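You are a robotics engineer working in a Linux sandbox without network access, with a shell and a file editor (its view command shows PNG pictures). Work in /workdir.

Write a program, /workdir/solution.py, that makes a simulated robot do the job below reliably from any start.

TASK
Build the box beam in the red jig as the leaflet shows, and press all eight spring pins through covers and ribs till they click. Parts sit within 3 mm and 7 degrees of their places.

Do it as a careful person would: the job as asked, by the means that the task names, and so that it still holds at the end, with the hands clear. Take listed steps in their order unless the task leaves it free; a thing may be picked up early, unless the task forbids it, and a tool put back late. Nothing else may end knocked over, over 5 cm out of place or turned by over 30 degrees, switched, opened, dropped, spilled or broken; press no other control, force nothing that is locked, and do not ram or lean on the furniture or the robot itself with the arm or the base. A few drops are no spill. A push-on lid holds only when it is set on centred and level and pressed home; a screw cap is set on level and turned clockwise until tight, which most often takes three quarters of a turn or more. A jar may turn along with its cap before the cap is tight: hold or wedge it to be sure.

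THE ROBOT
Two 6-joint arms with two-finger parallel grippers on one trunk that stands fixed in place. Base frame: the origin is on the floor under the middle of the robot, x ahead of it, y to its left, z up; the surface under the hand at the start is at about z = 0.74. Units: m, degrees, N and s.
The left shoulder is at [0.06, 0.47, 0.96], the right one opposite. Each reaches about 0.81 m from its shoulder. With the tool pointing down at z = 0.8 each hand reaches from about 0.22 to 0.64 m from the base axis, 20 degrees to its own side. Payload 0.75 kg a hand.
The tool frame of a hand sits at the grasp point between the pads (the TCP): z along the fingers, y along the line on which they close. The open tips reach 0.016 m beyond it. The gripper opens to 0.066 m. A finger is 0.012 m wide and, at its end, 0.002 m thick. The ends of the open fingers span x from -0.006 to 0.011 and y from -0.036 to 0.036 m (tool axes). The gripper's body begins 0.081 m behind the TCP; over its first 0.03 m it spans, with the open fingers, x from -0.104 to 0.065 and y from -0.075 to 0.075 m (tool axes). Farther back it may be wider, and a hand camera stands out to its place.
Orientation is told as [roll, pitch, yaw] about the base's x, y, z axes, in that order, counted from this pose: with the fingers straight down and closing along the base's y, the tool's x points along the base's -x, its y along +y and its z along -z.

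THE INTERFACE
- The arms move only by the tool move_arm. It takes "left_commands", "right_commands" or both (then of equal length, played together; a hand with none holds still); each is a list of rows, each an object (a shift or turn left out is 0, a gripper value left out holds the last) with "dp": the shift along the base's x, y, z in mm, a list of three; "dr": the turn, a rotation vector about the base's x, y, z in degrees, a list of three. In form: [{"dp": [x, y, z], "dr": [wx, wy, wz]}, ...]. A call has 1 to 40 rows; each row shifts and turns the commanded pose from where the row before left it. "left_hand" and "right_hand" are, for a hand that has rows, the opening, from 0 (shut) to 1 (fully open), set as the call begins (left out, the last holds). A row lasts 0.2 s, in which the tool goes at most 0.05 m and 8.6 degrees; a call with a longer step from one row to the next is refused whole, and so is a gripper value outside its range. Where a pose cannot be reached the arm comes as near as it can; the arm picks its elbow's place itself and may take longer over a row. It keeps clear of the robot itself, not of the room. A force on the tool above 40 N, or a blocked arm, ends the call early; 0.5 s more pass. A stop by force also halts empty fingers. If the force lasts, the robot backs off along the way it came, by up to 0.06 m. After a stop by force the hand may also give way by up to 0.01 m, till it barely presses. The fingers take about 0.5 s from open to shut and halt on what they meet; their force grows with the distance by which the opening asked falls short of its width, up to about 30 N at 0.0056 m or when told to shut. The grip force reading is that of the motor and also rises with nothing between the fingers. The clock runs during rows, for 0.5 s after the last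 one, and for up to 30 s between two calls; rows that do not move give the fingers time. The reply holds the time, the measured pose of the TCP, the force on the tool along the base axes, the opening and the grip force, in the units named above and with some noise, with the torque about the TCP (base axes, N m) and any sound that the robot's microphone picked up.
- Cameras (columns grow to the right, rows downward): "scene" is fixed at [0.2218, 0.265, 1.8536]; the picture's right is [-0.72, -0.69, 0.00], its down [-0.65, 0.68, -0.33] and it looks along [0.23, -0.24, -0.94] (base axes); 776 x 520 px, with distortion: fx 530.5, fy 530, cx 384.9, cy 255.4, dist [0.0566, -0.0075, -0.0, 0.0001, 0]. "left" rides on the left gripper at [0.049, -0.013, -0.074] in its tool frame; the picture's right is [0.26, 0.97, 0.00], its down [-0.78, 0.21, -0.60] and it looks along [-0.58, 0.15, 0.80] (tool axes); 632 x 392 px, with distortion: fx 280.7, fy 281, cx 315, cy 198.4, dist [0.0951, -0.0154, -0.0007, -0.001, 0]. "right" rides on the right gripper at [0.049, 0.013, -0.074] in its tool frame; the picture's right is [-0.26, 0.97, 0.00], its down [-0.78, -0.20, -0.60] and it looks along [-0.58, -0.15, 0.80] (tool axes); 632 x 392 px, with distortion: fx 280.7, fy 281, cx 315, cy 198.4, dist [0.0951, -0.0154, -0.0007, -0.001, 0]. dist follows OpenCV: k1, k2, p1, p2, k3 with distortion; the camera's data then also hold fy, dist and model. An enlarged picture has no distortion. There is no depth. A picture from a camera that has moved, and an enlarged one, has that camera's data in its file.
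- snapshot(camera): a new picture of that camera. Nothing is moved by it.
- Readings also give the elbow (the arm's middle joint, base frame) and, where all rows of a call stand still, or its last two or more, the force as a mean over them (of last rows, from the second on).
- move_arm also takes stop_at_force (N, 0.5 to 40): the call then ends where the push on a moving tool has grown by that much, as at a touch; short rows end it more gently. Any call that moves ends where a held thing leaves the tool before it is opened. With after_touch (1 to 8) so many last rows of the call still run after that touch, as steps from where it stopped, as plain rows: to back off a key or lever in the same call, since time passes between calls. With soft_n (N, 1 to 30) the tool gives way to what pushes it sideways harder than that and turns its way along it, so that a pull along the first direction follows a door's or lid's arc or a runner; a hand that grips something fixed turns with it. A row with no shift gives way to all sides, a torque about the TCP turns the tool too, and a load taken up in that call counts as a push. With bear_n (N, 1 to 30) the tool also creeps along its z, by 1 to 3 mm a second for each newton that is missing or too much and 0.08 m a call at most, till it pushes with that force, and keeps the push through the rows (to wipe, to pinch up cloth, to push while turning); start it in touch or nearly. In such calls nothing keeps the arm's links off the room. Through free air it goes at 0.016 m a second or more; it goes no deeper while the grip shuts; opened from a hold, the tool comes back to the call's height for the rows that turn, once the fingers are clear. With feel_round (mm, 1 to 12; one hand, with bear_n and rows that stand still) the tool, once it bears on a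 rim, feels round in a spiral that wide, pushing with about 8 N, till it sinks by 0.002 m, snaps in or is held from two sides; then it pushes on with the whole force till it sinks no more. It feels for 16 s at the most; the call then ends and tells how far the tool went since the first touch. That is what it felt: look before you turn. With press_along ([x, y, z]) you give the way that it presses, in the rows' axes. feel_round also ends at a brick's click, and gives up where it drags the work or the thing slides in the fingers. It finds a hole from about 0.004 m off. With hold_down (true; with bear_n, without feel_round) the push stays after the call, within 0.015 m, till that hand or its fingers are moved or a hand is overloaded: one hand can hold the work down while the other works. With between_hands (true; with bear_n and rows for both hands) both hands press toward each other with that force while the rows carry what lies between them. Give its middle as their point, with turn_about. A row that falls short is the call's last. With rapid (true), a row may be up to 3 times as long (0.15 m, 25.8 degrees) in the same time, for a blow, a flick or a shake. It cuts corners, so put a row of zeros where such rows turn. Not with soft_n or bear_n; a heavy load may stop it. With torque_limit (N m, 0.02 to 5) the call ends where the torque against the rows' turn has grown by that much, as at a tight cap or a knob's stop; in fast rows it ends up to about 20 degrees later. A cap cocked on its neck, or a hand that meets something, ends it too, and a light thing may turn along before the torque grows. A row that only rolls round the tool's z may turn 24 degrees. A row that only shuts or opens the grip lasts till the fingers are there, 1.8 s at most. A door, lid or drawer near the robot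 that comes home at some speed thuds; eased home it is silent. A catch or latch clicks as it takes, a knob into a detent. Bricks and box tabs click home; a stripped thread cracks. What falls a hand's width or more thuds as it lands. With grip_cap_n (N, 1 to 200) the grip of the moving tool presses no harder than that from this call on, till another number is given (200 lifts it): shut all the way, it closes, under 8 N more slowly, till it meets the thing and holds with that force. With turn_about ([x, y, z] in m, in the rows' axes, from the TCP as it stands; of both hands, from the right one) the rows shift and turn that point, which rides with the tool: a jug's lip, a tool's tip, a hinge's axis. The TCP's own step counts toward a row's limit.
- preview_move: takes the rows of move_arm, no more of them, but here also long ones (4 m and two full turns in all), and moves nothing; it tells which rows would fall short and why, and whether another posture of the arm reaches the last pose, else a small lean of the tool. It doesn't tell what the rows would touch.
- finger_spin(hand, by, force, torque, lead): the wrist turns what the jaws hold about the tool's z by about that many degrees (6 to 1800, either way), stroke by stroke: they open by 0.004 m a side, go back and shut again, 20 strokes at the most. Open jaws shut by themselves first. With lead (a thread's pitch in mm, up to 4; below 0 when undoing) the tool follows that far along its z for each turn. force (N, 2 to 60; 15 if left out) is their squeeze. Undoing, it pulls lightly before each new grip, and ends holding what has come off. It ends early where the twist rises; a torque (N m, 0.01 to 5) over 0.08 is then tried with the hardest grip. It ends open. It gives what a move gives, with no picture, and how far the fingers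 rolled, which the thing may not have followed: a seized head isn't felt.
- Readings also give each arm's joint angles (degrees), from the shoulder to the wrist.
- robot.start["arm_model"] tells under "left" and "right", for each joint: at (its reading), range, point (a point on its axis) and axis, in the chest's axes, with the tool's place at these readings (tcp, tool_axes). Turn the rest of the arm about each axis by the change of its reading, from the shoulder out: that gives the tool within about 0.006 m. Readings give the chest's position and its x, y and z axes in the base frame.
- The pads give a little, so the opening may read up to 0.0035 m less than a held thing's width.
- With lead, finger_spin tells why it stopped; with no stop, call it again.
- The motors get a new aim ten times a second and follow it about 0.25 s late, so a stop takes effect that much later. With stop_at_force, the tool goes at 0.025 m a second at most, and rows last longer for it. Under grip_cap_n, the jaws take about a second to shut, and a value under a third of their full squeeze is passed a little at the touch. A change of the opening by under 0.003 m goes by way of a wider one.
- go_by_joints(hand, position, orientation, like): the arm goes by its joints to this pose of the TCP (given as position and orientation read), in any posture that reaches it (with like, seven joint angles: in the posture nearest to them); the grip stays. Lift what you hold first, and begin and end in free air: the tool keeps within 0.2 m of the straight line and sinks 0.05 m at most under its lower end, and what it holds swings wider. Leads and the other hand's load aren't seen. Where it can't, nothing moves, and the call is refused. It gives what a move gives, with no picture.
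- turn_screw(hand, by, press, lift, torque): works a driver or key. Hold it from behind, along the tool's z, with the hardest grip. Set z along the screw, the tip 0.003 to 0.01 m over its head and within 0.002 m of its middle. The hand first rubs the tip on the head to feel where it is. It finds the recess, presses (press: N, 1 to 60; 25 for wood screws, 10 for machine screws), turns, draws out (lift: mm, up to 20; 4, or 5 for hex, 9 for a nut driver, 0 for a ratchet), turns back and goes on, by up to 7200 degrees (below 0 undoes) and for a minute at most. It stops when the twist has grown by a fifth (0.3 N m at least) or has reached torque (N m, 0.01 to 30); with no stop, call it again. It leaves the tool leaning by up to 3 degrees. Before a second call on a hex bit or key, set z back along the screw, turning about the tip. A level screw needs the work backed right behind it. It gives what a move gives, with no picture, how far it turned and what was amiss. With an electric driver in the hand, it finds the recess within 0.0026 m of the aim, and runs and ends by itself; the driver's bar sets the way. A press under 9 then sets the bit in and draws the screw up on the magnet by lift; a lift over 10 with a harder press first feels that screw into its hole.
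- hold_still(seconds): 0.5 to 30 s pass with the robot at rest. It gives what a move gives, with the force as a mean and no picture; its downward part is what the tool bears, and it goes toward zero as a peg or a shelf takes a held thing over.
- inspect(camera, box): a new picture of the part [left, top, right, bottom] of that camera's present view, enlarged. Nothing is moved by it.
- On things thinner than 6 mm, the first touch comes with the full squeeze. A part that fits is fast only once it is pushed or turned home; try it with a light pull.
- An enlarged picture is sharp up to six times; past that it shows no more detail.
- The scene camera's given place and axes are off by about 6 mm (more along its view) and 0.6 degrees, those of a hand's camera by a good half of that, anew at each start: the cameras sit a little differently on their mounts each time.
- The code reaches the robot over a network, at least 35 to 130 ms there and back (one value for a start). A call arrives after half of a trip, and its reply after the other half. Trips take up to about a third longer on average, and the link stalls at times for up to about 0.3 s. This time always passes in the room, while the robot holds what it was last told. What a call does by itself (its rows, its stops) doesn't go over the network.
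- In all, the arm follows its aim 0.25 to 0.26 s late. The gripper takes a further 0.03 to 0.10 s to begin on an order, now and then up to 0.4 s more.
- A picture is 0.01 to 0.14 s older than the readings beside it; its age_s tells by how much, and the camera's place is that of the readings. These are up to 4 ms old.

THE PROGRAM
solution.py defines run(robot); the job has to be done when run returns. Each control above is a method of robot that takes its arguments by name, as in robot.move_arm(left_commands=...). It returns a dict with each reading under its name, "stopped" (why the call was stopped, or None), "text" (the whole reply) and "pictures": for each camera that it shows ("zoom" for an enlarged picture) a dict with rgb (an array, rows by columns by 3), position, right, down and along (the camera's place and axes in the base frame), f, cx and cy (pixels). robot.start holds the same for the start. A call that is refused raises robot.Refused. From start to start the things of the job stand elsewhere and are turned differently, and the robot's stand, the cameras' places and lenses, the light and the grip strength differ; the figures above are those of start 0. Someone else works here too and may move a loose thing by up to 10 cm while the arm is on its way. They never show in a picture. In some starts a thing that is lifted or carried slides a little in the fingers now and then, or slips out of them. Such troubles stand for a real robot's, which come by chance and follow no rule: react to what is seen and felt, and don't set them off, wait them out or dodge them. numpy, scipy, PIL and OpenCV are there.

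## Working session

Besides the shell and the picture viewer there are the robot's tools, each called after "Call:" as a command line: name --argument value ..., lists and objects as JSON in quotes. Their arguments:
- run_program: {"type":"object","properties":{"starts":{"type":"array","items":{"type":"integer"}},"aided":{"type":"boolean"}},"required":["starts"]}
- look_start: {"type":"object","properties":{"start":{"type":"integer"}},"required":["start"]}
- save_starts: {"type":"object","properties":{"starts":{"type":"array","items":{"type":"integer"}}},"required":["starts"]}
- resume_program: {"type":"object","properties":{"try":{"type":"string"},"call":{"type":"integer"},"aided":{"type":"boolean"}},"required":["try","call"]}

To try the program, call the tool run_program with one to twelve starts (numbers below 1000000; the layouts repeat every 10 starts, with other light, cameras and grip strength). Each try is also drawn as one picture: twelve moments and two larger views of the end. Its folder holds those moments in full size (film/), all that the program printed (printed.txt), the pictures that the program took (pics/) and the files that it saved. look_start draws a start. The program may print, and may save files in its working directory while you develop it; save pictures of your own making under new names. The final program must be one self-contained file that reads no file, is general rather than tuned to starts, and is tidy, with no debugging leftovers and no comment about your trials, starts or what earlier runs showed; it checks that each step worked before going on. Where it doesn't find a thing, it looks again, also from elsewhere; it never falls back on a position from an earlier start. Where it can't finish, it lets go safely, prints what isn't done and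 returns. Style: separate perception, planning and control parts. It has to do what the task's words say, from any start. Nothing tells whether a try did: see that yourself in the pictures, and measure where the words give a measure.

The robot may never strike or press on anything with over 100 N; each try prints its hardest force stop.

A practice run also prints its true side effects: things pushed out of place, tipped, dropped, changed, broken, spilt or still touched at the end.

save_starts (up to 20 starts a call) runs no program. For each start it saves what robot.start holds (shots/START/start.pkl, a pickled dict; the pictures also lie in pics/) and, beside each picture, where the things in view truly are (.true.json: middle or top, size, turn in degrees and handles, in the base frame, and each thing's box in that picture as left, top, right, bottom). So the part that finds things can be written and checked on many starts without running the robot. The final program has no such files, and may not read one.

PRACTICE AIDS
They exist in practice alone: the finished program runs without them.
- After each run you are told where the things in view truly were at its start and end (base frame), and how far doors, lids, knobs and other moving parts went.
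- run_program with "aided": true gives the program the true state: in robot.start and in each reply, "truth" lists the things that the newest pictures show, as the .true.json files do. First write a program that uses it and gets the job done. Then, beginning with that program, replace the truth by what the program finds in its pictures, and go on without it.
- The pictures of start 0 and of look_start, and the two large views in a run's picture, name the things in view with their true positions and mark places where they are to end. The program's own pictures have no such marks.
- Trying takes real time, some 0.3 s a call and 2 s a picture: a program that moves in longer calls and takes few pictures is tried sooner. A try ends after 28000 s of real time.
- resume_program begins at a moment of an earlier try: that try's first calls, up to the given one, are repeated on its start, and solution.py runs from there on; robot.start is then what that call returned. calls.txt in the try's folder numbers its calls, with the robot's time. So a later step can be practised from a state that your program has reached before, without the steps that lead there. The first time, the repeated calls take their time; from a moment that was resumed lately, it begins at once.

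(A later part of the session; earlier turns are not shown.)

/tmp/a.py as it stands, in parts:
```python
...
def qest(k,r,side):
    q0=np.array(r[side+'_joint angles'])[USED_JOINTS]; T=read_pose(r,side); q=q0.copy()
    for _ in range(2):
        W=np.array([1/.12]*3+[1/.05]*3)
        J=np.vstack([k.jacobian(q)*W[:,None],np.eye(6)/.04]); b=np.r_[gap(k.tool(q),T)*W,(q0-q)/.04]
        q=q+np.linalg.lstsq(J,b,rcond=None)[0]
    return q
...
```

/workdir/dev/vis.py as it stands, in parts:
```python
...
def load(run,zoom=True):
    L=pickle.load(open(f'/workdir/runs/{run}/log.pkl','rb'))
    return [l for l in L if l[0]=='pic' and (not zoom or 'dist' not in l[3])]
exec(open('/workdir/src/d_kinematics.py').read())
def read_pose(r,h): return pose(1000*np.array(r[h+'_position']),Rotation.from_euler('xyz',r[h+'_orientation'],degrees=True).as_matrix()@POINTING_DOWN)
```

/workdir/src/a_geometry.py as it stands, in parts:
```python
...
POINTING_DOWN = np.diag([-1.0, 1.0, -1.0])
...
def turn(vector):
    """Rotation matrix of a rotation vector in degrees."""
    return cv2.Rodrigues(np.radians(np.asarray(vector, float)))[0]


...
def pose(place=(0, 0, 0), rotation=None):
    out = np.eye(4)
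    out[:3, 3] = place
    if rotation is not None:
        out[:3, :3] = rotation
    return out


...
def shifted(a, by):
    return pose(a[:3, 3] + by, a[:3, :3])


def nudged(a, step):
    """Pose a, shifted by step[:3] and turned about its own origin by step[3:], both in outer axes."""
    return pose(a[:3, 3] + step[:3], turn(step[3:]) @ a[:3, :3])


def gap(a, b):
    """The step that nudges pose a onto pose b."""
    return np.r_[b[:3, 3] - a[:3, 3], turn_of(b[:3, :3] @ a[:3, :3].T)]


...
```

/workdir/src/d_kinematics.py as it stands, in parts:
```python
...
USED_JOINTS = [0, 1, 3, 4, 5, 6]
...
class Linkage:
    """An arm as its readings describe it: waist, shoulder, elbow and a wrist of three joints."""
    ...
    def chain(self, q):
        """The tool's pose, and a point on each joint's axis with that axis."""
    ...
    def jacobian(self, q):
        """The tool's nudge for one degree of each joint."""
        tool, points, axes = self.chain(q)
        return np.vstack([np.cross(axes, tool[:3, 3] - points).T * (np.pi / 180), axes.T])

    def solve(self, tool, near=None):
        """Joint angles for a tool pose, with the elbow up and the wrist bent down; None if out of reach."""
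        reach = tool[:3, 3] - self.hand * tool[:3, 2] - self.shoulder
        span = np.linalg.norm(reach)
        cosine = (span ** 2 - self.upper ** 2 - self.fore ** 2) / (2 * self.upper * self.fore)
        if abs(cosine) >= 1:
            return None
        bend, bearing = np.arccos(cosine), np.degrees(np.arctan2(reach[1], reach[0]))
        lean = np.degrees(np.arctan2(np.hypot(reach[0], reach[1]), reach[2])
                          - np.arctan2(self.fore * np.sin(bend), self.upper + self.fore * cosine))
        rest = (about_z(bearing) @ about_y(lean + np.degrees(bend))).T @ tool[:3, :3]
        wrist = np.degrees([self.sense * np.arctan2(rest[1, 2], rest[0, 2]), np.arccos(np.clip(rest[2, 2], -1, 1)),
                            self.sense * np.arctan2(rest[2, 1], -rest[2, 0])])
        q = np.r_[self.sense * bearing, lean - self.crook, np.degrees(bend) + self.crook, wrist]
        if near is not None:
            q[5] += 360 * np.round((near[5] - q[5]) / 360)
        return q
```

```bash
cd /workdir
cat > src/f_arm.py <<'E'

# ======================================================================================
# CONTROL: the arms
# ======================================================================================


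class Slack:
    """How far each joint trails its aim: a sag by gravity, and a play by friction. Learnt on the way."""

    def __init__(self):
        sag_per_load = [0, -0.11, -0.2, -0.3, -0.3, 0]
        play = [0.15, 0.3, 0.25, 0.15, 0.2, 0.1]
        play_per_load = [0, 0.07, 0.05, 0, 0, 0]
        self.terms = np.column_stack([sag_per_load, play, play_per_load, np.zeros(6), np.zeros(6)])
        self.doubts = np.array([np.diag([b, 0.15, d, 0.2, 0.05]) ** 2
                                for b, d in zip([0, .06, .12, .3, .3, 0], [0, .03, .04, .1, .1, 0])])

    @staticmethod
    def _features(load, sense):
        return np.column_stack([load, sense, sense * np.abs(load), np.ones(6), sense])

    def lag(self, load, sense):
        return (self.terms * self._features(load, sense)).sum(1)

    def forget(self, distance):
        """Far from where they were learnt, the local terms count for less."""
        self.doubts[:, 3, 3] += min(distance / 200, 1) * 0.15 ** 2 + 0.01 ** 2
        self.doubts[:, 4, 4] += min(distance / 200, 1) * 0.05 ** 2 + 0.01 ** 2

    def learn(self, load, sense, lag, slid):
        """A joint that slid shows its lag; one that stuck shows only that the lag is no smaller."""
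        features = self._features(load, sense)
        surprise = lag - self.lag(load, sense)
        for joint in np.flatnonzero(slid | (surprise * sense > 0)):
            lever = self.doubts[joint] @ features[joint]
            gain = lever / (lever @ features[joint] + 0.06 ** 2)
            self.terms[joint] += gain * surprise[joint]
            self.doubts[joint] -= np.outer(gain, lever)


class Arm:
    """Moves one arm through joint angles as they are read, making up for sag and play."""

    def __init__(self, robot, side):
        self.robot, self.side = robot, side
        self.linkage = Linkage(robot.start["arm_model"][side], robot.start["chest position"])
        self.slack = Slack()
        self.sense = np.zeros(6)
        self.take(robot.start)
        self.command, self.aim = self.read, self.q
        self.flicks = 1

    def take(self, reply):
        self.reply = reply
        rotation = Rotation.from_euler("xyz", self.reading("orientation"), degrees=True).as_matrix()
        self.read = pose(1000 * self.reading("position"), rotation @ POINTING_DOWN)
        self.q = self.linkage.blend(self.reading("joint angles")[USED_JOINTS], self.read)

    def reading(self, name):
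        return np.array(self.reply[f"{self.side}_{name}"], float)

    def anchor(self):
        """Gives the robot an absolute command near the present one, so that the commanded pose is known."""
        place = self.command[:3, 3].round()
        angles = Rotation.from_matrix(self.command[:3, :3] @ POINTING_DOWN).as_euler("xyz", degrees=True).round()
        self.take(self.robot.go_by_joints(hand=self.side, position=(place / 1000).tolist(), orientation=angles.tolist()))
        self.command = pose(place, Rotation.from_euler("xyz", angles, degrees=True).as_matrix() @ POINTING_DOWN)
        self.aim = self.linkage.solve(self.command, self.q)

    def send(self, aims, **options):
        """Sends the motors through these joint aims, a row or more for each. The robot rounds rows to tenths."""
        rows = []
        for aim in aims:
            step = np.abs(aim - self.aim)
            many = int(max(step @ [10, 10, 9, 3.5, 3.5, 0] / 60, step.sum() / 12)) + 1
            for between in np.linspace(self.aim, aim, many + 1)[1:]:
                whole = gap(self.command, self.linkage.tool(between))
                parts = int(max(np.linalg.norm(whole[:3]) / 48, np.linalg.norm(whole[3:]) / 8.3)) + 1
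                for _ in range(parts):
                    rows.append((whole / parts).round(1))
                    self.command = nudged(self.command, rows[-1])
            self.aim = aim
        for first in range(0, len(rows), 40):
            commands = [{"dp": row[:3].tolist(), "dr": row[3:].tolist()} for row in rows[first:first + 40]]
            self.take(self.robot.move_arm(**{f"{self.side}_commands": commands}, **options))

    def follow(self, path, free=True, **options):
        """Takes the joints through the path's angles; in free air the slack is learnt from the outcome."""
        begin = passed = self.q
        aim, aims = self.aim, []
        for q in path:
            moving = np.abs(q - passed) > 0.02
            sense = np.where(moving, np.sign(q - passed), self.sense)
            if (sense != self.sense).any():
                aim = np.where(moving, passed + self.slack.lag(self.linkage.loads(passed), sense), aim)
                aims.append(aim)
            aim = np.where(moving, q + self.slack.lag(self.linkage.loads(q), sense), aim)
            begin = np.where(sense != self.sense, passed, begin)
            passed, self.sense = np.where(moving, q, passed), sense
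            aims.append(aim)
        eased = aim - 0.25 * self.sense * np.eye(6)[1]
        before = self.read
        self.send(aims + [eased, aim] * self.flicks + [aim] * (self.flicks == 0), **options)
        self.slack.forget(np.linalg.norm(gap(before, self.read) * [1, 1, 1, 3, 3, 3]))
        if free:
            self.slack.learn(self.linkage.loads(self.q), self.sense, aim - self.q, (self.q - begin) * self.sense > 0.12)
E
cat >> src/d_kinematics.py <<'E'


    def blend(self, q, tool):
        """Joint angles from their coarse readings and the finer reading of the tool's pose."""
        weights = 1 / np.array([0.1, 0.1, 0.1, 0.05, 0.05, 0.05])
        rows = np.vstack([self.jacobian(q) * weights[:, None], np.eye(6) / 0.1])
        return q + np.linalg.lstsq(rows, np.r_[gap(self.tool(q), tool) * weights, np.zeros(6)], rcond=None)[0]

    def loads(self, q):
        """Roughly the torque of the arm's own weight about each joint (N m)."""
        tool, points, axes = self.chain(q)
        lumps = [(8.0, points[2], 1), (5.0, points[3], 2), (7.0, (points[3] + tool[:3, 3]) / 2, 5)]
        return sum(weight * np.cross(at - points, -Z).__mul__(axes).sum(1) * (np.arange(6) <= last)
                   for weight, at, last in lumps) / 1000
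E
python3 - <<'E'
s=open('/workdir/src/d_kinematics.py').read()
s=s.replace("weight * np.cross(at - points, -Z).__mul__(axes).sum(1)","weight * (np.cross(at - points, -Z) * axes).sum(1)").replace("return q\n\n\n    def blend","return q\n\n    def blend")
open('/workdir/src/d_kinematics.py','w').write(s)
E
cat > /tmp/exp.py <<'E'
import pickle
LOG=[]
def run(robot):
    try: go(robot)
    finally: pickle.dump(LOG,open('log.pkl','wb')); print('\n'*3000)
def go(robot):
    rng=np.random.default_rng(0)
    arms={h:Arm(robot,h) for h in('left','right')}
    def ease(a,q,n=3):
        d=q-a.q; big=np.linalg.norm(a.linkage.jacobian(a.q)[:3]@d)+1e-6
        rest=[r/big for r in(20,9,4,1.5) if r<.7*big]
        return [q-r*d for r in rest]+[q]
    for h,g in(('left',1),('right',-1)):
        a=arms[h]; a.anchor(); a.follow(ease(a,a.linkage.solve(pose((300,g*500,1000),POINTING_DOWN))))
    for h,g in(('left',1),('right',-1)):
        a=arms[h]
        for t in range(9):
            a.flicks=t%3
            while True:
                T=pose((rng.uniform(400,570),g*rng.uniform(0,250),880),turn(-g*rng.uniform(-10,60)*Z)@turn(-rng.uniform(0,50)*Y)@POINTING_DOWN)
                q=a.linkage.solve(T)
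                if q is not None and q[2]>32 and q[4]>20 and a.linkage.solve(shifted(T,30*Z)) is not None: break
            def go_(q,tag):
                q0=a.q; a.follow(ease(a,q))
                LOG.append((h,t,tag,a.flicks,q,q0,a.q,a.aim,a.sense.copy(),a.linkage.loads(a.q),gap(a.read,a.linkage.tool(q)),a.slack.terms.copy()))
            go_(a.linkage.solve(shifted(T,30*Z)),'far')
            go_(q,'down30'); go_(q,'fix')
            T=nudged(T,np.r_[rng.normal(0,1.2,2),-3,rng.normal(0,.4,3)]); q=a.linkage.solve(T)
            go_(q,'corr'); go_(q,'fix1'); go_(q,'fix2')
            go_(a.linkage.solve(shifted(T,-6*Z)),'down6')
        a.follow(ease(a,a.linkage.solve(pose((300,g*500,1000),POINTING_DOWN))))
E
cat src/a_geometry.py src/c_fitting.py src/d_kinematics.py src/f_arm.py /tmp/exp.py > solution.py
cat > /tmp/b.py <<'E'
import sys,pickle,numpy as np,glob
np.set_printoptions(precision=2,suppress=True,linewidth=200,formatter={'float':lambda x:'%5.2f'%x})
Ls=[pickle.load(open(f,'rb')) for f in sorted(glob.glob(f'/workdir/runs/{sys.argv[1]}_*/log.pkl'))]
L=sum(Ls,[])
for tag in('far','down30','fix','corr','fix1','fix2','down6'):
    for fl in sorted({l[3] for l in L}):
        E=np.array([l[10] for l in L if l[2]==tag and l[3]==fl and l[1]>0]); Q=np.array([l[4]-l[6] for l in L if l[2]==tag and l[3]==fl and l[1]>0])
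        print('%-7s'%tag,fl,'rms',np.sqrt((E**2).mean(0)),'max',abs(E).max(0),'q',np.sqrt((Q**2).mean(0)))
for L in Ls:
    for h in('left','right'): print([l for l in L if l[0]==h][-1][11].T[:3].ravel())
E
```

```text
(no output)
```

Call:
run_program --starts '[0,1]' --aided true

```text
start 0: the program ran to its end; ended at 299 s after 132 calls; force stops 0; side effects: none; picture: runs/012_start0/film.png
truly, at the start (base frame, m): notched channel middle [0.418, 0.064, 0.763], turned -90.0 degrees; flanged rib middle [0.489, 0.151, 0.759], turned -4.0 degrees; flanged rib middle [0.442, 0.263, 0.759], turned -121.0 degrees; flanged rib middle [0.501, 0.557, 0.759], turned -164.0 degrees; flanged rib middle [0.336, 0.299, 0.759], turned 74.0 degrees; baffle plate middle [0.595, 0.43, 0.779], turned -90.0 degrees; baffle plate middle [0.595, 0.39, 0.779], turned -90.0 degrees; baffle plate middle [0.595, 0.35, 0.779], turned -90.0 degrees; hat cover middle [0.352, -0.183, 0.748], turned -13.0 degrees; hat cover middle [0.468, -0.162, 0.748], turned -97.0 degrees; spring pin middle [0.413, -0.269, 0.746], turned -16.0 degrees; spring pin middle [0.327, 0.208, 0.746], turned 57.0 degrees; spring pin middle [0.601, -0.31, 0.746], turned 121.0 degrees; spring pin middle [0.369, -0.1, 0.746], turned -81.0 degrees; spring pin middle [0.478, -0.28, 0.746], turned -67.0 degrees; spring pin middle [0.474, 0.043, 0.746], turned 170.0 degrees
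truly, at the end (base frame, m): notched channel middle [0.418, 0.064, 0.763], turned -90.0 degrees; flanged rib middle [0.489, 0.151, 0.759], turned -4.0 degrees; flanged rib middle [0.442, 0.263, 0.759], turned -121.0 degrees; flanged rib middle [0.501, 0.557, 0.759], turned -164.0 degrees; flanged rib middle [0.336, 0.299, 0.759], turned 74.0 degrees; baffle plate middle [0.595, 0.43, 0.779], turned -90.0 degrees; baffle plate middle [0.595, 0.39, 0.779], turned -90.0 degrees; baffle plate middle [0.595, 0.35, 0.779], turned -90.0 degrees; hat cover middle [0.352, -0.183, 0.748], turned -13.0 degrees; hat cover middle [0.468, -0.162, 0.748], turned -97.0 degrees; spring pin middle [0.413, -0.269, 0.746], turned -16.0 degrees; spring pin middle [0.327, 0.208, 0.746], turned 57.0 degrees; spring pin middle [0.601, -0.31, 0.746], turned 121.0 degrees; spring pin middle [0.369, -0.1, 0.746], turned -81.0 degrees; spring pin middle [0.478, -0.28, 0.746], turned -67.0 degrees; spring pin middle [0.474, 0.043, 0.746], turned 170.0 degrees

start 1: the program ran to its end; ended at 298 s after 132 calls; force stops 0; side effects: none; picture: runs/012_start1/film.png
truly, at the start (base frame, m): notched channel middle [0.409, 0.086, 0.763], turned 93.0 degrees; flanged rib middle [0.609, 0.102, 0.759], turned -9.0 degrees; flanged rib middle [0.663, 0.263, 0.759], turned -86.0 degrees; flanged rib middle [0.638, 0.185, 0.759], turned -18.0 degrees; flanged rib middle [0.389, 0.315, 0.759], turned -66.0 degrees; baffle plate middle [0.545, 0.33, 0.779], turned -90.0 degrees; baffle plate middle [0.545, 0.29, 0.779], turned -90.0 degrees; baffle plate middle [0.545, 0.25, 0.779], turned -90.0 degrees; hat cover middle [0.674, -0.314, 0.748], turned 42.0 degrees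; hat cover middle [0.626, -0.079, 0.748], turned 102.0 degrees; spring pin middle [0.398, -0.255, 0.746], turned -31.0 degrees; spring pin middle [0.325, -0.301, 0.746], turned 120.0 degrees; spring pin middle [0.523, -0.183, 0.746], turned -101.0 degrees; spring pin middle [0.277, -0.172, 0.746], turned 118.0 degrees; spring pin middle [0.321, -0.018, 0.746], turned 91.0 degrees; spring pin middle [0.436, -0.108, 0.746], turned 10.0 degrees
truly, at the end (base frame, m): notched channel middle [0.409, 0.086, 0.763], turned 93.0 degrees; flanged rib middle [0.609, 0.102, 0.759], turned -9.0 degrees; flanged rib middle [0.663, 0.263, 0.759], turned -86.0 degrees; flanged rib middle [0.638, 0.185, 0.759], turned -18.0 degrees; flanged rib middle [0.389, 0.315, 0.759], turned -66.0 degrees; baffle plate middle [0.545, 0.33, 0.779], turned -90.0 degrees; baffle plate middle [0.545, 0.29, 0.779], turned -90.0 degrees; baffle plate middle [0.545, 0.25, 0.779], turned -90.0 degrees; hat cover middle [0.674, -0.314, 0.748], turned 42.0 degrees; hat cover middle [0.626, -0.079, 0.748], turned 102.0 degrees; spring pin middle [0.398, -0.255, 0.746], turned -31.0 degrees; spring pin middle [0.325, -0.301, 0.746], turned 120.0 degrees; spring pin middle [0.523, -0.183, 0.746], turned -101.0 degrees; spring pin middle [0.277, -0.172, 0.746], turned 118.0 degrees; spring pin middle [0.321, -0.018, 0.746], turned 91.0 degrees; spring pin middle [0.436, -0.108, 0.746], turned 10.0 degrees
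```

```bash
cd /workdir && python3 /tmp/b.py 012
```

```text
far     0 rms [ 1.02  0.83  1.31  0.24  0.20  0.19] max [ 1.54  1.78  2.10  0.36  0.35  0.28] q [ 0.13  0.15  0.20  0.26  0.14  0.31]
far     1 rms [ 0.92  1.09  1.03  0.23  0.23  0.36] max [ 1.97  2.77  2.50  0.62  0.51  0.71] q [ 0.11  0.20  0.43  0.33  0.36  0.42]
far     2 rms [ 0.43  0.46  1.32  0.16  0.20  0.19] max [ 0.97  0.88  2.20  0.31  0.39  0.50] q [ 0.06  0.17  0.38  0.29  0.35  0.30]
down30  0 rms [ 0.71  0.95  1.16  0.21  0.25  0.19] max [ 1.46  2.32  2.20  0.48  0.33  0.33] q [ 0.08  0.15  0.21  0.28  0.24  0.36]
down30  1 rms [ 0.76  0.60  0.89  0.20  0.18  0.15] max [ 1.95  1.03  1.60  0.44  0.38  0.30] q [ 0.07  0.31  0.54  0.18  0.44  0.23]
down30  2 rms [ 0.59  0.50  1.88  0.15  0.22  0.24] max [ 1.27  0.84  4.20  0.36  0.48  0.52] q [ 0.06  0.14  0.20  0.29  0.19  0.44]
fix     0 rms [ 0.52  0.61  1.07  0.19  0.14  0.24] max [ 0.82  0.88  1.80  0.36  0.23  0.39] q [ 0.07  0.07  0.15  0.25  0.20  0.37]
fix     1 rms [ 0.97  0.60  1.34  0.20  0.20  0.21] max [ 2.07  1.27  3.10  0.39  0.34  0.40] q [ 0.07  0.11  0.23  0.12  0.35  0.24]
fix     2 rms [ 0.47  0.39  1.14  0.11  0.18  0.23] max [ 1.08  0.68  2.90  0.24  0.36  0.40] q [ 0.06  0.16  0.24  0.21  0.27  0.26]
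corr    0 rms [ 1.06  0.82  1.38  0.18  0.35  0.25] max [ 2.26  1.80  2.40  0.40  0.66  0.43] q [ 0.09  0.12  0.15  0.39  0.24  0.38]
corr    1 rms [ 0.74  0.75  0.75  0.28  0.21  0.20] max [ 1.81  1.63  1.40  0.67  0.37  0.36] q [ 0.08  0.09  0.17  0.27  0.25  0.28]
corr    2 rms [ 0.71  0.65  1.89  0.23  0.27  0.19] max [ 1.05  1.03  5.80  0.51  0.53  0.39] q [ 0.06  0.23  0.17  0.41  0.20  0.47]
fix1    0 rms [ 0.72  0.24  1.03  0.21  0.21  0.23] max [ 1.06  0.49  1.90  0.48  0.46  0.54] q [ 0.11  0.11  0.13  0.45  0.17  0.63]
fix1    1 rms [ 0.78  0.81  1.22  0.20  0.16  0.28] max [ 1.69  1.77  2.20  0.42  0.31  0.51] q [ 0.05  0.08  0.29  0.13  0.24  0.30]
fix1    2 rms [ 0.50  0.43  1.02  0.12  0.17  0.18] max [ 1.03  0.83  2.30  0.26  0.38  0.27] q [ 0.06  0.08  0.21  0.30  0.21  0.30]
fix2    0 rms [ 0.34  0.56  0.86  0.22  0.15  0.11] max [ 0.64  1.20  2.00  0.36  0.31  0.21] q [ 0.06  0.07  0.09  0.44  0.16  0.43]
fix2    1 rms [ 0.83  0.61  1.08  0.17  0.24  0.13] max [ 1.41  1.29  2.10  0.38  0.39  0.28] q [ 0.05  0.24  0.35  0.20  0.26  0.20]
fix2    2 rms [ 0.54  0.70  1.59  0.22  0.19  0.18] max [ 1.23  2.04  4.70  0.38  0.37  0.40] q [ 0.05  0.05  0.23  0.40  0.16  0.36]
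down6   0 rms [ 0.94  0.78  1.23  0.14  0.17  0.15] max [ 1.46  1.40  1.80  0.19  0.33  0.23] q [ 0.12  0.14  0.28  0.17  0.26  0.23]
down6   1 rms [ 0.45  0.72  1.93  0.13  0.16  0.19] max [ 1.11  1.65  6.30  0.30  0.32  0.42] q [ 0.08  0.09  0.39  0.17  0.32  0.22]
down6   2 rms [ 0.47  0.52  0.82  0.11  0.16  0.13] max [ 0.99  1.36  2.40  0.22  0.38  0.22] q [ 0.05  0.11  0.20  0.20  0.17  0.26]
[ 0.00 -0.17 -0.13 -0.29  0.14  0.00  0.15  0.38  0.31  0.08  0.19  0.10  0.00  0.06 -0.01 -0.03 -0.14  0.00]
[ 0.00 -0.15 -0.06 -0.51 -0.26  0.00  0.17  0.29  0.14  0.22  0.21  0.04  0.00  0.08  0.07  0.00  0.07  0.00]
[ 0.00 -0.13 -0.15 -0.58 -0.07  0.00  0.12  0.49  0.27  0.12  0.19  0.10  0.00  0.03  0.01 -0.08  0.08  0.00]
[ 0.00 -0.13 -0.18 -0.38 -0.23  0.00  0.14  0.26  0.18  0.10  0.10  0.07  0.00  0.07  0.06 -0.04  0.13  0.00]
```

```bash
cd /workdir && cat > /tmp/c.py <<'E'
import sys,pickle,numpy as np,glob
f=lambda v:' '.join('%4d'%round(100*x) for x in v)
L=pickle.load(open('/workdir/runs/012_start0/log.pkl','rb'))
for l in L:
    if l[0]=='left' and l[1] in (2,3,4,5,8) or l[0]=='right' and l[1] in(4,5): print('%-6s'%l[2],l[3],'want',f(np.clip(l[4]-l[5],-9,9)),'| err',f(l[4]-l[6]),'| lag',f(l[7]-l[6]),'|',' '.join('%4.1f'%x for x in l[10][:3]), l[4][[2,4]].round() if l[2]=='far' else '')
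E
python3 /tmp/c.py
```

```text
far    2 want -900 -900  900  900 -900 -900 | err   -1   11  -27    1   34    0 | lag  -18 -190  -33   25   -9  -21 |  0.2 -0.3  0.1 [90. 35.]
down30 2 want   -1  275  170  221 -405 -259 | err    6   21    2  -31   -4   55 | lag  -11  -33  -27   -6  -16   34 | -0.4  0.1 -2.2 
fix    2 want    6   21    2  -31   -4   55 | err    6    9  -14  -20   19   33 | lag   20  -27  -42  -26    5   64 | -0.2 -0.4 -0.4 
corr   2 want   11   26   18    7  -11   24 | err  -15    6   14   47  -11  -99 | lag    4  -26  -20   50  -17  -41 |  0.0  0.9 -1.0 
fix1   2 want  -15    6   14   47  -11  -99 | err    2  -11   12   10  -32  -39 | lag  -18  -40  -16   35  -43  -31 |  0.4 -0.1  0.8 
fix2   2 want    2  -11   12   10  -32  -39 | err   15   -4   -5  -71   11   44 | lag   -5 -192  -29  -42  -10   32 | -0.4 -0.2  0.2 
down6  2 want   15   54   26  -19  -73  -16 | err    3   -2    0   11   27   28 | lag   16  -35  -25  -13    9   33 | -1.0 -0.4 -0.2 
far    0 want  900 -764  328 -900  900  900 | err    8    4   13   -5    2   -3 | lag   22 -174  -14  -26   15   10 | -0.9  0.1 -1.1 [96. 40.]
down30 0 want    8  279  216 -272 -429  335 | err    9    3   -3  -39   11   56 | lag   30  -24  -17  -65    3   66 |  0.1 -0.0  0.1 
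fix    0 want    9    3   -3  -39   11   56 | err   -9  -14   -5   26  -21  -17 | lag   18  -38  -43  -26   -4   30 |  0.7 -0.6  1.6 
corr   0 want  -26   41  -51   84   12    4 | err  -15   -9  -16   12  -38  -30 | lag  -20  -41  -58   -1  -34   10 |  1.9 -1.0  2.1 
fix1   0 want  -15   -9  -16   12  -38  -30 | err   -6   -1   -8  -16   -9  -21 | lag  -23 -182  -59  -18  -15    7 |  1.1 -0.1  0.8 
fix2   0 want   -6   -1   -8  -16   -9  -21 | err   -4    2   -5   18   -7  -20 | lag  -24 -179  -60  -22  -18   -8 |  0.3 -0.3  0.1 
down6  0 want   -4   62   28  -40  -90   52 | err   19   25  -15   16   23   -2 | lag   -2  -11  -34  -16    9   24 | -1.2 -1.1 -1.7 
far    1 want -900 -900  430  900  900 -900 | err    4   -2   -3   -3   26   -4 | lag  -10 -161  -31   -7   13   -2 | -0.7  0.2  0.2 [102.  52.]
down30 1 want    4  267  241   17 -487  -34 | err   -7  -27   57   10  -68   -5 | lag   18  -45   28    3  -59   -4 | -0.4  0.8 -0.4 
fix    1 want   -7  -27   57   10  -68   -5 | err   -6  -11    7   17  -13   -7 | lag  -17 -181   16   17  -58  -10 |  0.2 -0.0  0.6 
corr   1 want  -39    3   57   94  -91  -68 | err   -3    6  -30   -4   50   19 | lag  -17  -34  -18    4   -1   13 |  0.2  0.1  0.7 
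fix1   1 want   -3    6  -30   -4   50   19 | err    6    5  -21  -12  -10   13 | lag   -9  -32  -56  -26  -13   36 |  1.2 -1.1  0.8 
fix2   1 want    6    5  -21  -12  -10   13 | err  -11    0   -6   55   31  -52 | lag   11  -36  -58   31   -1  -18 | -0.8 -0.2  0.2 
down6  1 want  -11   60   34   61  -70  -61 | err   -8    8  -12   53   16  -47 | lag  -25  -28  -13   62   -4  -49 | -0.2 -0.7  0.0 
far    2 want  900  900 -900 -900  900  900 | err    0  -14   57  -17  -31   12 | lag   12  -76   -7  -12  -35   14 |  0.1  0.7 -1.5 [27. 83.]
down30 2 want    0  -83  766  -48 -645  192 | err    2   18  -40  -12   -6   -5 | lag   14 -238  -16  -22  -39    8 |  1.1 -0.8  0.6 
fix    2 want    2   18  -40  -12   -6   -5 | err    0   16  -34   13   40    7 | lag   12  -56  -58   -5    3  -12 | -0.5  0.1 -0.1 
corr   2 want  -13 -107  259   29 -134   34 | err   -2  -15   -6   -8   -6  -19 | lag  -22 -252  -20    9  -23   -8 |  0.8 -0.2  2.1 
fix1   2 want   -2  -15   -6   -8   -6  -19 | err    9   -9   50    0  -32    6 | lag  -11 -254    3  -13  -52  -10 | -1.0 -0.5 -1.8 
fix2   2 want    9   -9   50    0  -32    6 | err   -2    3  -16    5   20    7 | lag   11 -247  -27   -8  -13    9 | -0.0  0.1  0.5 
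down6  2 want   -2   17   71   -3  -78   37 | err   -1  -11   40   -7  -26   31 | lag   12  -75   21  -19  -52   35 | -0.0  0.4 -0.9 
far    2 want -337 -529  900 -900 -665  900 | err    6    2    0    4   24   -6 | lag   -9 -186  -30   -4   19   11 | -0.5  0.3 -0.3 [95. 37.]
down30 2 want    6  305  151 -503 -245  620 | err   -4  -16   15   -5  -13   -8 | lag   12  -39  -13  -10    2    4 | -0.1  0.3  0.7 
fix    2 want   -4  -16   15   -5  -13   -8 | err    0   -7    5  -17  -21   12 | lag  -10 -199  -13  -25  -15    0 |  0.3 -0.5  0.6 
corr   2 want    9   34  -19   29   -4  -18 | err   -2    3    0  -61  -14   43 | lag   16  -34  -51  -64  -17   40 |  1.0 -0.0  0.6 
fix1   2 want   -2    3    0  -61  -14   43 | err   -5   -1    5    5   -2   -4 | lag  -15  -37  -46  -15  -10    8 | -0.1  0.5 -0.2 
fix2   2 want   -5   -1    5    5   -2   -4 | err   -3   -3    0   48    2  -20 | lag  -15  -38  -15   -6   -6   -1 | -0.6  0.1 -0.4 
down6  2 want   -3   63   23  -59  -47  110 | err   -1   12  -11  -21   18   24 | lag  -14  -24  -26  -36    9   33 |  0.5  0.5 -0.2 
far    1 want  900  568 -900 -900  900  900 | err   22   -5    8  -26    4   51 | lag   23  -34  -81  -21    9   35 | -1.1  0.5  0.1 [68. 75.]
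down30 1 want   22  163  303  -25 -460   48 | err   -5  -22   36   13  -39    2 | lag   15  -55   29   -2  -46   28 | -0.1 -0.1  0.2 
fix    1 want   -5  -22   36   13  -39    2 | err   -8   -2  -20   13    9  -50 | lag  -19 -219    1   22  -30  -24 |  0.7  0.3  1.2 
corr   1 want    8   53  -59  -49   45   16 | err   -7   24  -21   -1   22  -17 | lag    8  -24  -95   -7   22  -12 |  0.4 -0.6 -1.1 
fix1   1 want   -7   24  -21   -1   22  -17 | err    4    9    1   -2    6   -3 | lag  -14  -28  -86   -8   20    5 | -0.5 -0.1 -0.9 
fix2   1 want    4    9    1   -2    6   -3 | err    4    7    4   -2    7   -3 | lag   16  -27  -83   -8   24    3 | -0.6 -0.2 -0.8 
down6  1 want    4   46   53   -2  -82   -3 | err    4    4  -34    0   30   -4 | lag   17  -28  -24   -7   -2    1 |  0.2  0.7  1.4 
far    2 want  498 -900  900 -900 -900  900 | err    4    0   20  -66  -14   76 | lag   19 -166   14  -85  -32   75 |  0.2 -0.5 -0.4 [111.  36.]
down30 2 want    4  338  207 -607 -396  725 | err   -5  -12  -22   38    7  -38 | lag   12  -27  -10  -38  -22   27 |  0.7  0.6  1.8 
fix    2 want   -5  -12  -22   38    7  -38 | err    7    5   19  -46  -16    9 | lag   -7 -166  -65  -63    1   42 | -0.4 -0.1 -0.9 
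corr   2 want   28   54    4  -72   25   31 | err   -4   11  -15   27   13  -28 | lag   17  -13  -17  -29   17   13 |  0.3 -0.1 -0.4 
fix1   2 want   -4   11  -15   27   13  -28 | err   14    4  -13   27   19   -8 | lag    5  -15  -84  -25   30   29 | -0.6  0.8  0.1 
fix2   2 want   14    4  -13   27   19   -8 | err    5    1   -9   28   10  -48 | lag   24  -16  -87  -10   28  -16 | -0.3  0.4  0.1 
down6  2 want    5   74   20  -93  -60   94 | err    3   -2   -6   44   14  -49 | lag   23  -19  -16    5   -8  -25 | -0.5  0.0 -0.0 
```

```bash
cd /workdir && cat > /tmp/c.py <<'E'
exec(open('/tmp/a.py').read().split('img=')[0])
run='011_start0'; side='right'
S=pickle.load(open(f'runs/{run}/start.pkl','rb')); L=pickle.load(open(f'runs/{run}/log.pkl','rb'))
k=Linkage(S['arm_model'][side],S['chest position']); tag=None; p=None; n=0
for l in L:
    if l[0]=='mark': tag=l[2]; print(tag); n=0
    if l[0]=='move' and tag:
        q=qest(k,l[3],side); J=k.jacobian(q); n+=1
        tau=J[:3].T@np.array(l[3][side+'_ft_force'])*180/np.pi/1000+J[3:].T@np.array(l[3][side+'_moment'])
        if p is not None and not tag.startswith('z') and not tag.startswith('tan -'): print(' dq',' '.join('%3d'%round(100*x) for x in q-p[1]),'| lag',' '.join('%4d'%round(100*x) for x in l[2]-q),'| tau',' '.join('%4d'%round(-100*x) for x in tau))
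        p=(l[2],q)
print(l[3]['text'])
E
python3 /tmp/c.py
```

```text
dr tiny
 dq   0   0  -2   0   0   0 | lag   21  -22  -84  -47    2   24 | tau   86  -40 -310  -19 -154   -8
 dq   0   0  -1  -1  -2   0 | lag   21  -22  -82  -45    5   24 | tau   70  -42 -290  -17 -143   -4
 dq   0   3  -5   0   2   0 | lag   21  -25  -77  -46    3   24 | tau   56  -34 -272  -20 -135   -4
 dq   0   0  -2   0   0   0 | lag   21  -25  -76  -46    3   24 | tau   55  -11 -220  -20 -113   -9
 dq   1   2  -3   0  -1   0 | lag   19  -27  -73  -46    4   23 | tau   33  -12 -218  -20 -106   -5
rz .15
 dq   1   4  -2 -11  -2   7 | lag   15  -33  -68  -22   -1   -9 | tau   88  -29 -270  -14 -143   -5
 dq   8   0  -1 -31   0  -1 | lag    4  -35  -64   21   -8  -35 | tau   57   21 -199  -18 -117   -8
 dq  -1  -1  -2  31   6 -58 | lag    2  -36  -59    3  -20   -3 | tau   37   26 -200    0 -127    6
 dq   0   1  -1   1  -2  -1 | lag   -1  -38  -56   14  -25  -29 | tau   40   13 -182   -3 -116    3
 dq   0  -1  -2  37   0 -72 | lag   -5  -39  -51  -11  -31   17 | tau   35   -8 -227   -9 -140    1
 dq   0   0   0   0   0   0 | lag   -8  -40  -49    2  -38   -9 | tau   -7   18 -182   -9 -114    6
 dq   0   0  -2   0   0   0 | lag  -12  -42  -45   15  -44  -36 | tau   39  -27 -230   -5 -137    6
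 dq   0   3  -3  41   1 -89 | lag  -15  -47  -39  -13  -52   27 | tau   13  -67 -259  -10 -127    7
 dq  -1   0  -2   1   1   3 | lag  -17  -49  -34   -2  -59   -2 | tau  -10  -11 -172  -10  -92    5
 dq  -1   1  -1   0   0   0 | lag  -20  -51  -31   11  -65  -29 | tau  -27  -17  -72   -3  -40    6
 dq  -5   4  -1  10 -61 -52 | lag  -19  -57  -27   14  -10   -3 | tau  -76  106  183   11   68    8
 dq   0   1  -1  -1  -3   0 | lag  -22  -59  -24   28  -14  -30 | tau  -41   95  140    7   40    2
 dq   0   1   2   0   0   0 | lag  -25  -61  -23   41  -20  -57 | tau  -39  130  190   18   61    5
 dq   0   0   3   1  -1   0 | lag  -28  -62  -24   54  -25  -84 | tau  -40   89  123    8   34    5
rz -.15
 dq   0   0   2   0   0   0 | lag  -25  -61  -28   41  -19  -57 | tau  -59   50   89    1   28    4
 dq  -1   0   3   0  -7   0 | lag  -21  -60  -33   28   -6  -31 | tau  -54   58   77    3   20    6
 dq  -1   0   1   0   0   0 | lag  -17  -58  -36   15    0   -4 | tau  -14  102  136   13   40    3
 dq   0   1   0 -20  -2  60 | lag  -13  -57  -39   21    9  -37 | tau   22   32  -48   -9  -26   -7
 dq  -1   0   0  -2   2   0 | lag   -9  -55  -42   10   13  -11 | tau   44  -28  -83   -7  -39   -7
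 dq   1   0  -2   0   0   0 | lag   -7  -54  -43   -3   19   16 | tau  -20   57   -1  -10   -5   -3
 dq   0   0   0   0   0   0 | lag   -4  -52  -46  -16   26   42 | tau   35   52  -13   -1  -16   -4
 dq   0   0   0 -19   1  60 | lag   -1  -51  -48  -11   32    9 | tau    6   37  -19  -10   -9   -6
 dq  -1   0   1   0   0   0 | lag    3  -49  -52  -23   39   35 | tau    1   73   17   -4    2   -2
 dq   1   1  -3   0   6   0 | lag    6  -49  -52  -36   39   61 | tau   27   48  -16   -7  -16  -10
 dq  -1   2   1  -9  62  22 | lag   11  -49  -56  -39  -17   66 | tau   37  -30 -235   -6 -110    6
 dq   1   0  -3   0   6   0 | lag   13  -48  -55  -52  -17   92 | tau   40  -59 -223   -4  -99    5
 dq   1  -3  -1 -42   0 108 | lag   15  -43  -57  -22  -10    9 | tau   33   79  -19   -5  -55   -8
 dq   0   0   2   0  -7   0 | lag   18  -42  -62  -34    3   35 | tau   42   57  -78   -6  -82   -8
tan +.5
 dq  10   4  -2 -20  -1  28 | lag   15  -46  -60  -19    7   17 | tau   -1   44   20   -9  -12   -9
 dq   1   0   0   0   0   0 | lag   21  -46  -60  -24    9   26 | tau    0   47   21   -9  -14   -9
 dq   0   1   0   0   0   0 | lag   28  -47  -60  -29   11   36 | tau    2   54   24   -7  -11   -6
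 dq   9  -1   2  -2   0  10 | lag   25  -45  -61  -31   14   36 | tau   55   46   -4    2  -27   -7
 dq   1   0   0  -6   0   2 | lag   31  -46  -62  -30   16   44 | tau   32   33  -23   -4  -32   -6
 dq  14  -2   2  -2   1  18 | lag   24  -43  -64  -32   17   36 | tau   69   66   23    6  -13   -8
 dq   1   0  -1   0   0   0 | lag   31  -44  -63  -37   19   46 | tau   43   53   -6   -3  -22   -8
 dq  10   3  -2  -8  -1  12 | lag   28  -47  -61  -34   22   44 | tau   37    5  -64  -10  -40   -9
 dq   0   2  -2   0   0   0 | lag   35  -49  -59  -39   24   54 | tau   41   15  -52   -9  -37  -10
 dq  11   0  -1 -10   1  19 | lag   30  -50  -57  -33   25   44 | tau   28   41  -75   -9  -47   -6
 dq   1   0  -1   0   0   0 | lag   37  -50  -57  -38   28   54 | tau   75   10  -78    0  -46   -5
 dq  12   1   3 -14  -1  27 | lag   32  -51  -60  -29   31   37 | tau    7   89   84   -3   32   -9
 dq   1   0   1   0   0   0 | lag   38  -52  -61  -34   34   47 | tau   35   54   70    3   28   -7
 dq  10   0   0 -11   1  19 | lag   35  -52  -61  -28   35   37 | tau   29   10   31   -3   19  -10
tan -.5
z -1
z +1
time: 90.9
left_position: [0.2981, 0.4998, 1.0045]
left_orientation: [-1.0, 0.4, 0.1]
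left_ft_force: [1.4, 0.4, -0.8]
left_moment: [0.01, 0.0, 0.02]
left_grip_width: 0.0659
left_grasp_force: 0.0
left_joint angles: [-7.9, -21.2, 0.0, 122.2, 0.9, 79.6, -8.0]
left_elbow: [0.0089, 0.4617, 1.2597]
right_position: [0.4447, -0.1541, 0.8795]
right_orientation: [-0.9, -27.9, 20.6]
right_ft_force: [0.4, -0.1, -7.5]
right_moment: [0.21, -0.21, 0.13]
right_grip_width: 0.0659
right_grasp_force: 0.0
right_joint angles: [44.0, 20.4, 0.0, 102.8, -21.6, 33.1, 39.2]
right_elbow: [0.1719, -0.3561, 1.2174]
right joints allow a turn about the tool's z of: [130.0, -210.0]
chest position: [-0.0, -0.0001, 0.9602]
chest axes: [[1.0, 0.0, 0.0], [0.0, 1.0, 0.0], [0.0, 0.0, 1.0]]
```

```bash
cd /workdir && cat > /tmp/exp.py <<'E'
import pickle
LOG=[]
def run(robot):
    try: go(robot)
    finally: pickle.dump(LOG,open('log.pkl','wb')); print('\n'*3000)
def go(robot):
    arms={h:Arm(robot,h) for h in('left','right')}
    for h,g in(('left',1),('right',-1)):
        a=arms[h]; a.anchor(); a.follow([a.linkage.solve(pose((300,g*500,1000),POINTING_DOWN))])
    a=arms['right']; a.follow([a.linkage.solve(pose((540,-470,930),POINTING_DOWN))]); a.follow([a.linkage.solve(pose((540,-470,900),POINTING_DOWN))])
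    def seq(tag,row,n,many=1):
        LOG.append(('mark',tag))
        for i in range(n):
            a.take(robot.move_arm(right_commands=[{'dp':row[:3],'dr':row[3:]}]*many))
            for _ in range(many): a.command=nudged(a.command,np.array(row))
            LOG.append(('m',a.linkage.solve(a.command),a.q,gap(a.read,a.command)))
    seq('rz1',[0,0,0,0,0,1.],4); seq('rz.1',[0,0,0,0,0,.1],14); seq('rz.04x10',[0,0,0,0,0,.04],5,10); seq('rz.3',[0,0,0,0,0,.3],8);seq('rz-.3',[0,0,0,0,0,-.3],8)
    seq('ry.1',[0,0,0,0,.1,0],16); seq('ry.5',[0,0,0,0,.5,0],6)
    seq('y.2',[0,.2,0,0,0,0],22); seq('y.04x10',[0,.04,0,0,0,0],6,10); seq('y2',[0,2,0,0,0,0],6)
    seq('x2',[2,0,0,0,0,0],8); seq('x.2',[.2,0,0,0,0,0],16)
E
cat src/a_geometry.py src/c_fitting.py src/d_kinematics.py src/f_arm.py /tmp/exp.py > solution.py
cat > /tmp/c.py <<'E'
import sys,pickle,numpy as np,glob
f=lambda v:' '.join('%4d'%round(100*x) for x in v)
L=pickle.load(open('/workdir/runs/013_start0/log.pkl','rb')); p=None
for l in L:
    if l[0]=='mark': print(l[1]); continue
    if p is not None: print('dq',f(l[2]-p[2]),'|',f(l[1]-l[2]),'|',' '.join('%4.1f'%x for x in l[3]))
    p=l
E
```

```text
(no output)
```

Call:
run_program --starts '[0]' --aided true

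```text
start 0: the program ran to its end; ended at 129 s after 125 calls; force stops 0; side effects: none; picture: runs/013_start0/film.png
truly, at the start (base frame, m): notched channel middle [0.418, 0.064, 0.763], turned -90.0 degrees; flanged rib middle [0.489, 0.151, 0.759], turned -4.0 degrees; flanged rib middle [0.442, 0.263, 0.759], turned -121.0 degrees; flanged rib middle [0.501, 0.557, 0.759], turned -164.0 degrees; flanged rib middle [0.336, 0.299, 0.759], turned 74.0 degrees; baffle plate middle [0.595, 0.43, 0.779], turned -90.0 degrees; baffle plate middle [0.595, 0.39, 0.779], turned -90.0 degrees; baffle plate middle [0.595, 0.35, 0.779], turned -90.0 degrees; hat cover middle [0.352, -0.183, 0.748], turned -13.0 degrees; hat cover middle [0.468, -0.162, 0.748], turned -97.0 degrees; spring pin middle [0.413, -0.269, 0.746], turned -16.0 degrees; spring pin middle [0.327, 0.208, 0.746], turned 57.0 degrees; spring pin middle [0.601, -0.31, 0.746], turned 121.0 degrees; spring pin middle [0.369, -0.1, 0.746], turned -81.0 degrees; spring pin middle [0.478, -0.28, 0.746], turned -67.0 degrees; spring pin middle [0.474, 0.043, 0.746], turned 170.0 degrees
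truly, at the end (base frame, m): notched channel middle [0.418, 0.064, 0.763], turned -90.0 degrees; flanged rib middle [0.489, 0.151, 0.759], turned -4.0 degrees; flanged rib middle [0.442, 0.263, 0.759], turned -121.0 degrees; flanged rib middle [0.501, 0.557, 0.759], turned -164.0 degrees; flanged rib middle [0.336, 0.299, 0.759], turned 74.0 degrees; baffle plate middle [0.595, 0.43, 0.779], turned -90.0 degrees; baffle plate middle [0.595, 0.39, 0.779], turned -90.0 degrees; baffle plate middle [0.595, 0.35, 0.779], turned -90.0 degrees; hat cover middle [0.352, -0.183, 0.748], turned -13.0 degrees; hat cover middle [0.468, -0.162, 0.748], turned -97.0 degrees; spring pin middle [0.413, -0.269, 0.746], turned -16.0 degrees; spring pin middle [0.327, 0.208, 0.746], turned 57.0 degrees; spring pin middle [0.601, -0.31, 0.746], turned 121.0 degrees; spring pin middle [0.369, -0.1, 0.746], turned -81.0 degrees; spring pin middle [0.478, -0.28, 0.746], turned -67.0 degrees; spring pin middle [0.474, 0.043, 0.746], turned 170.0 degrees
```

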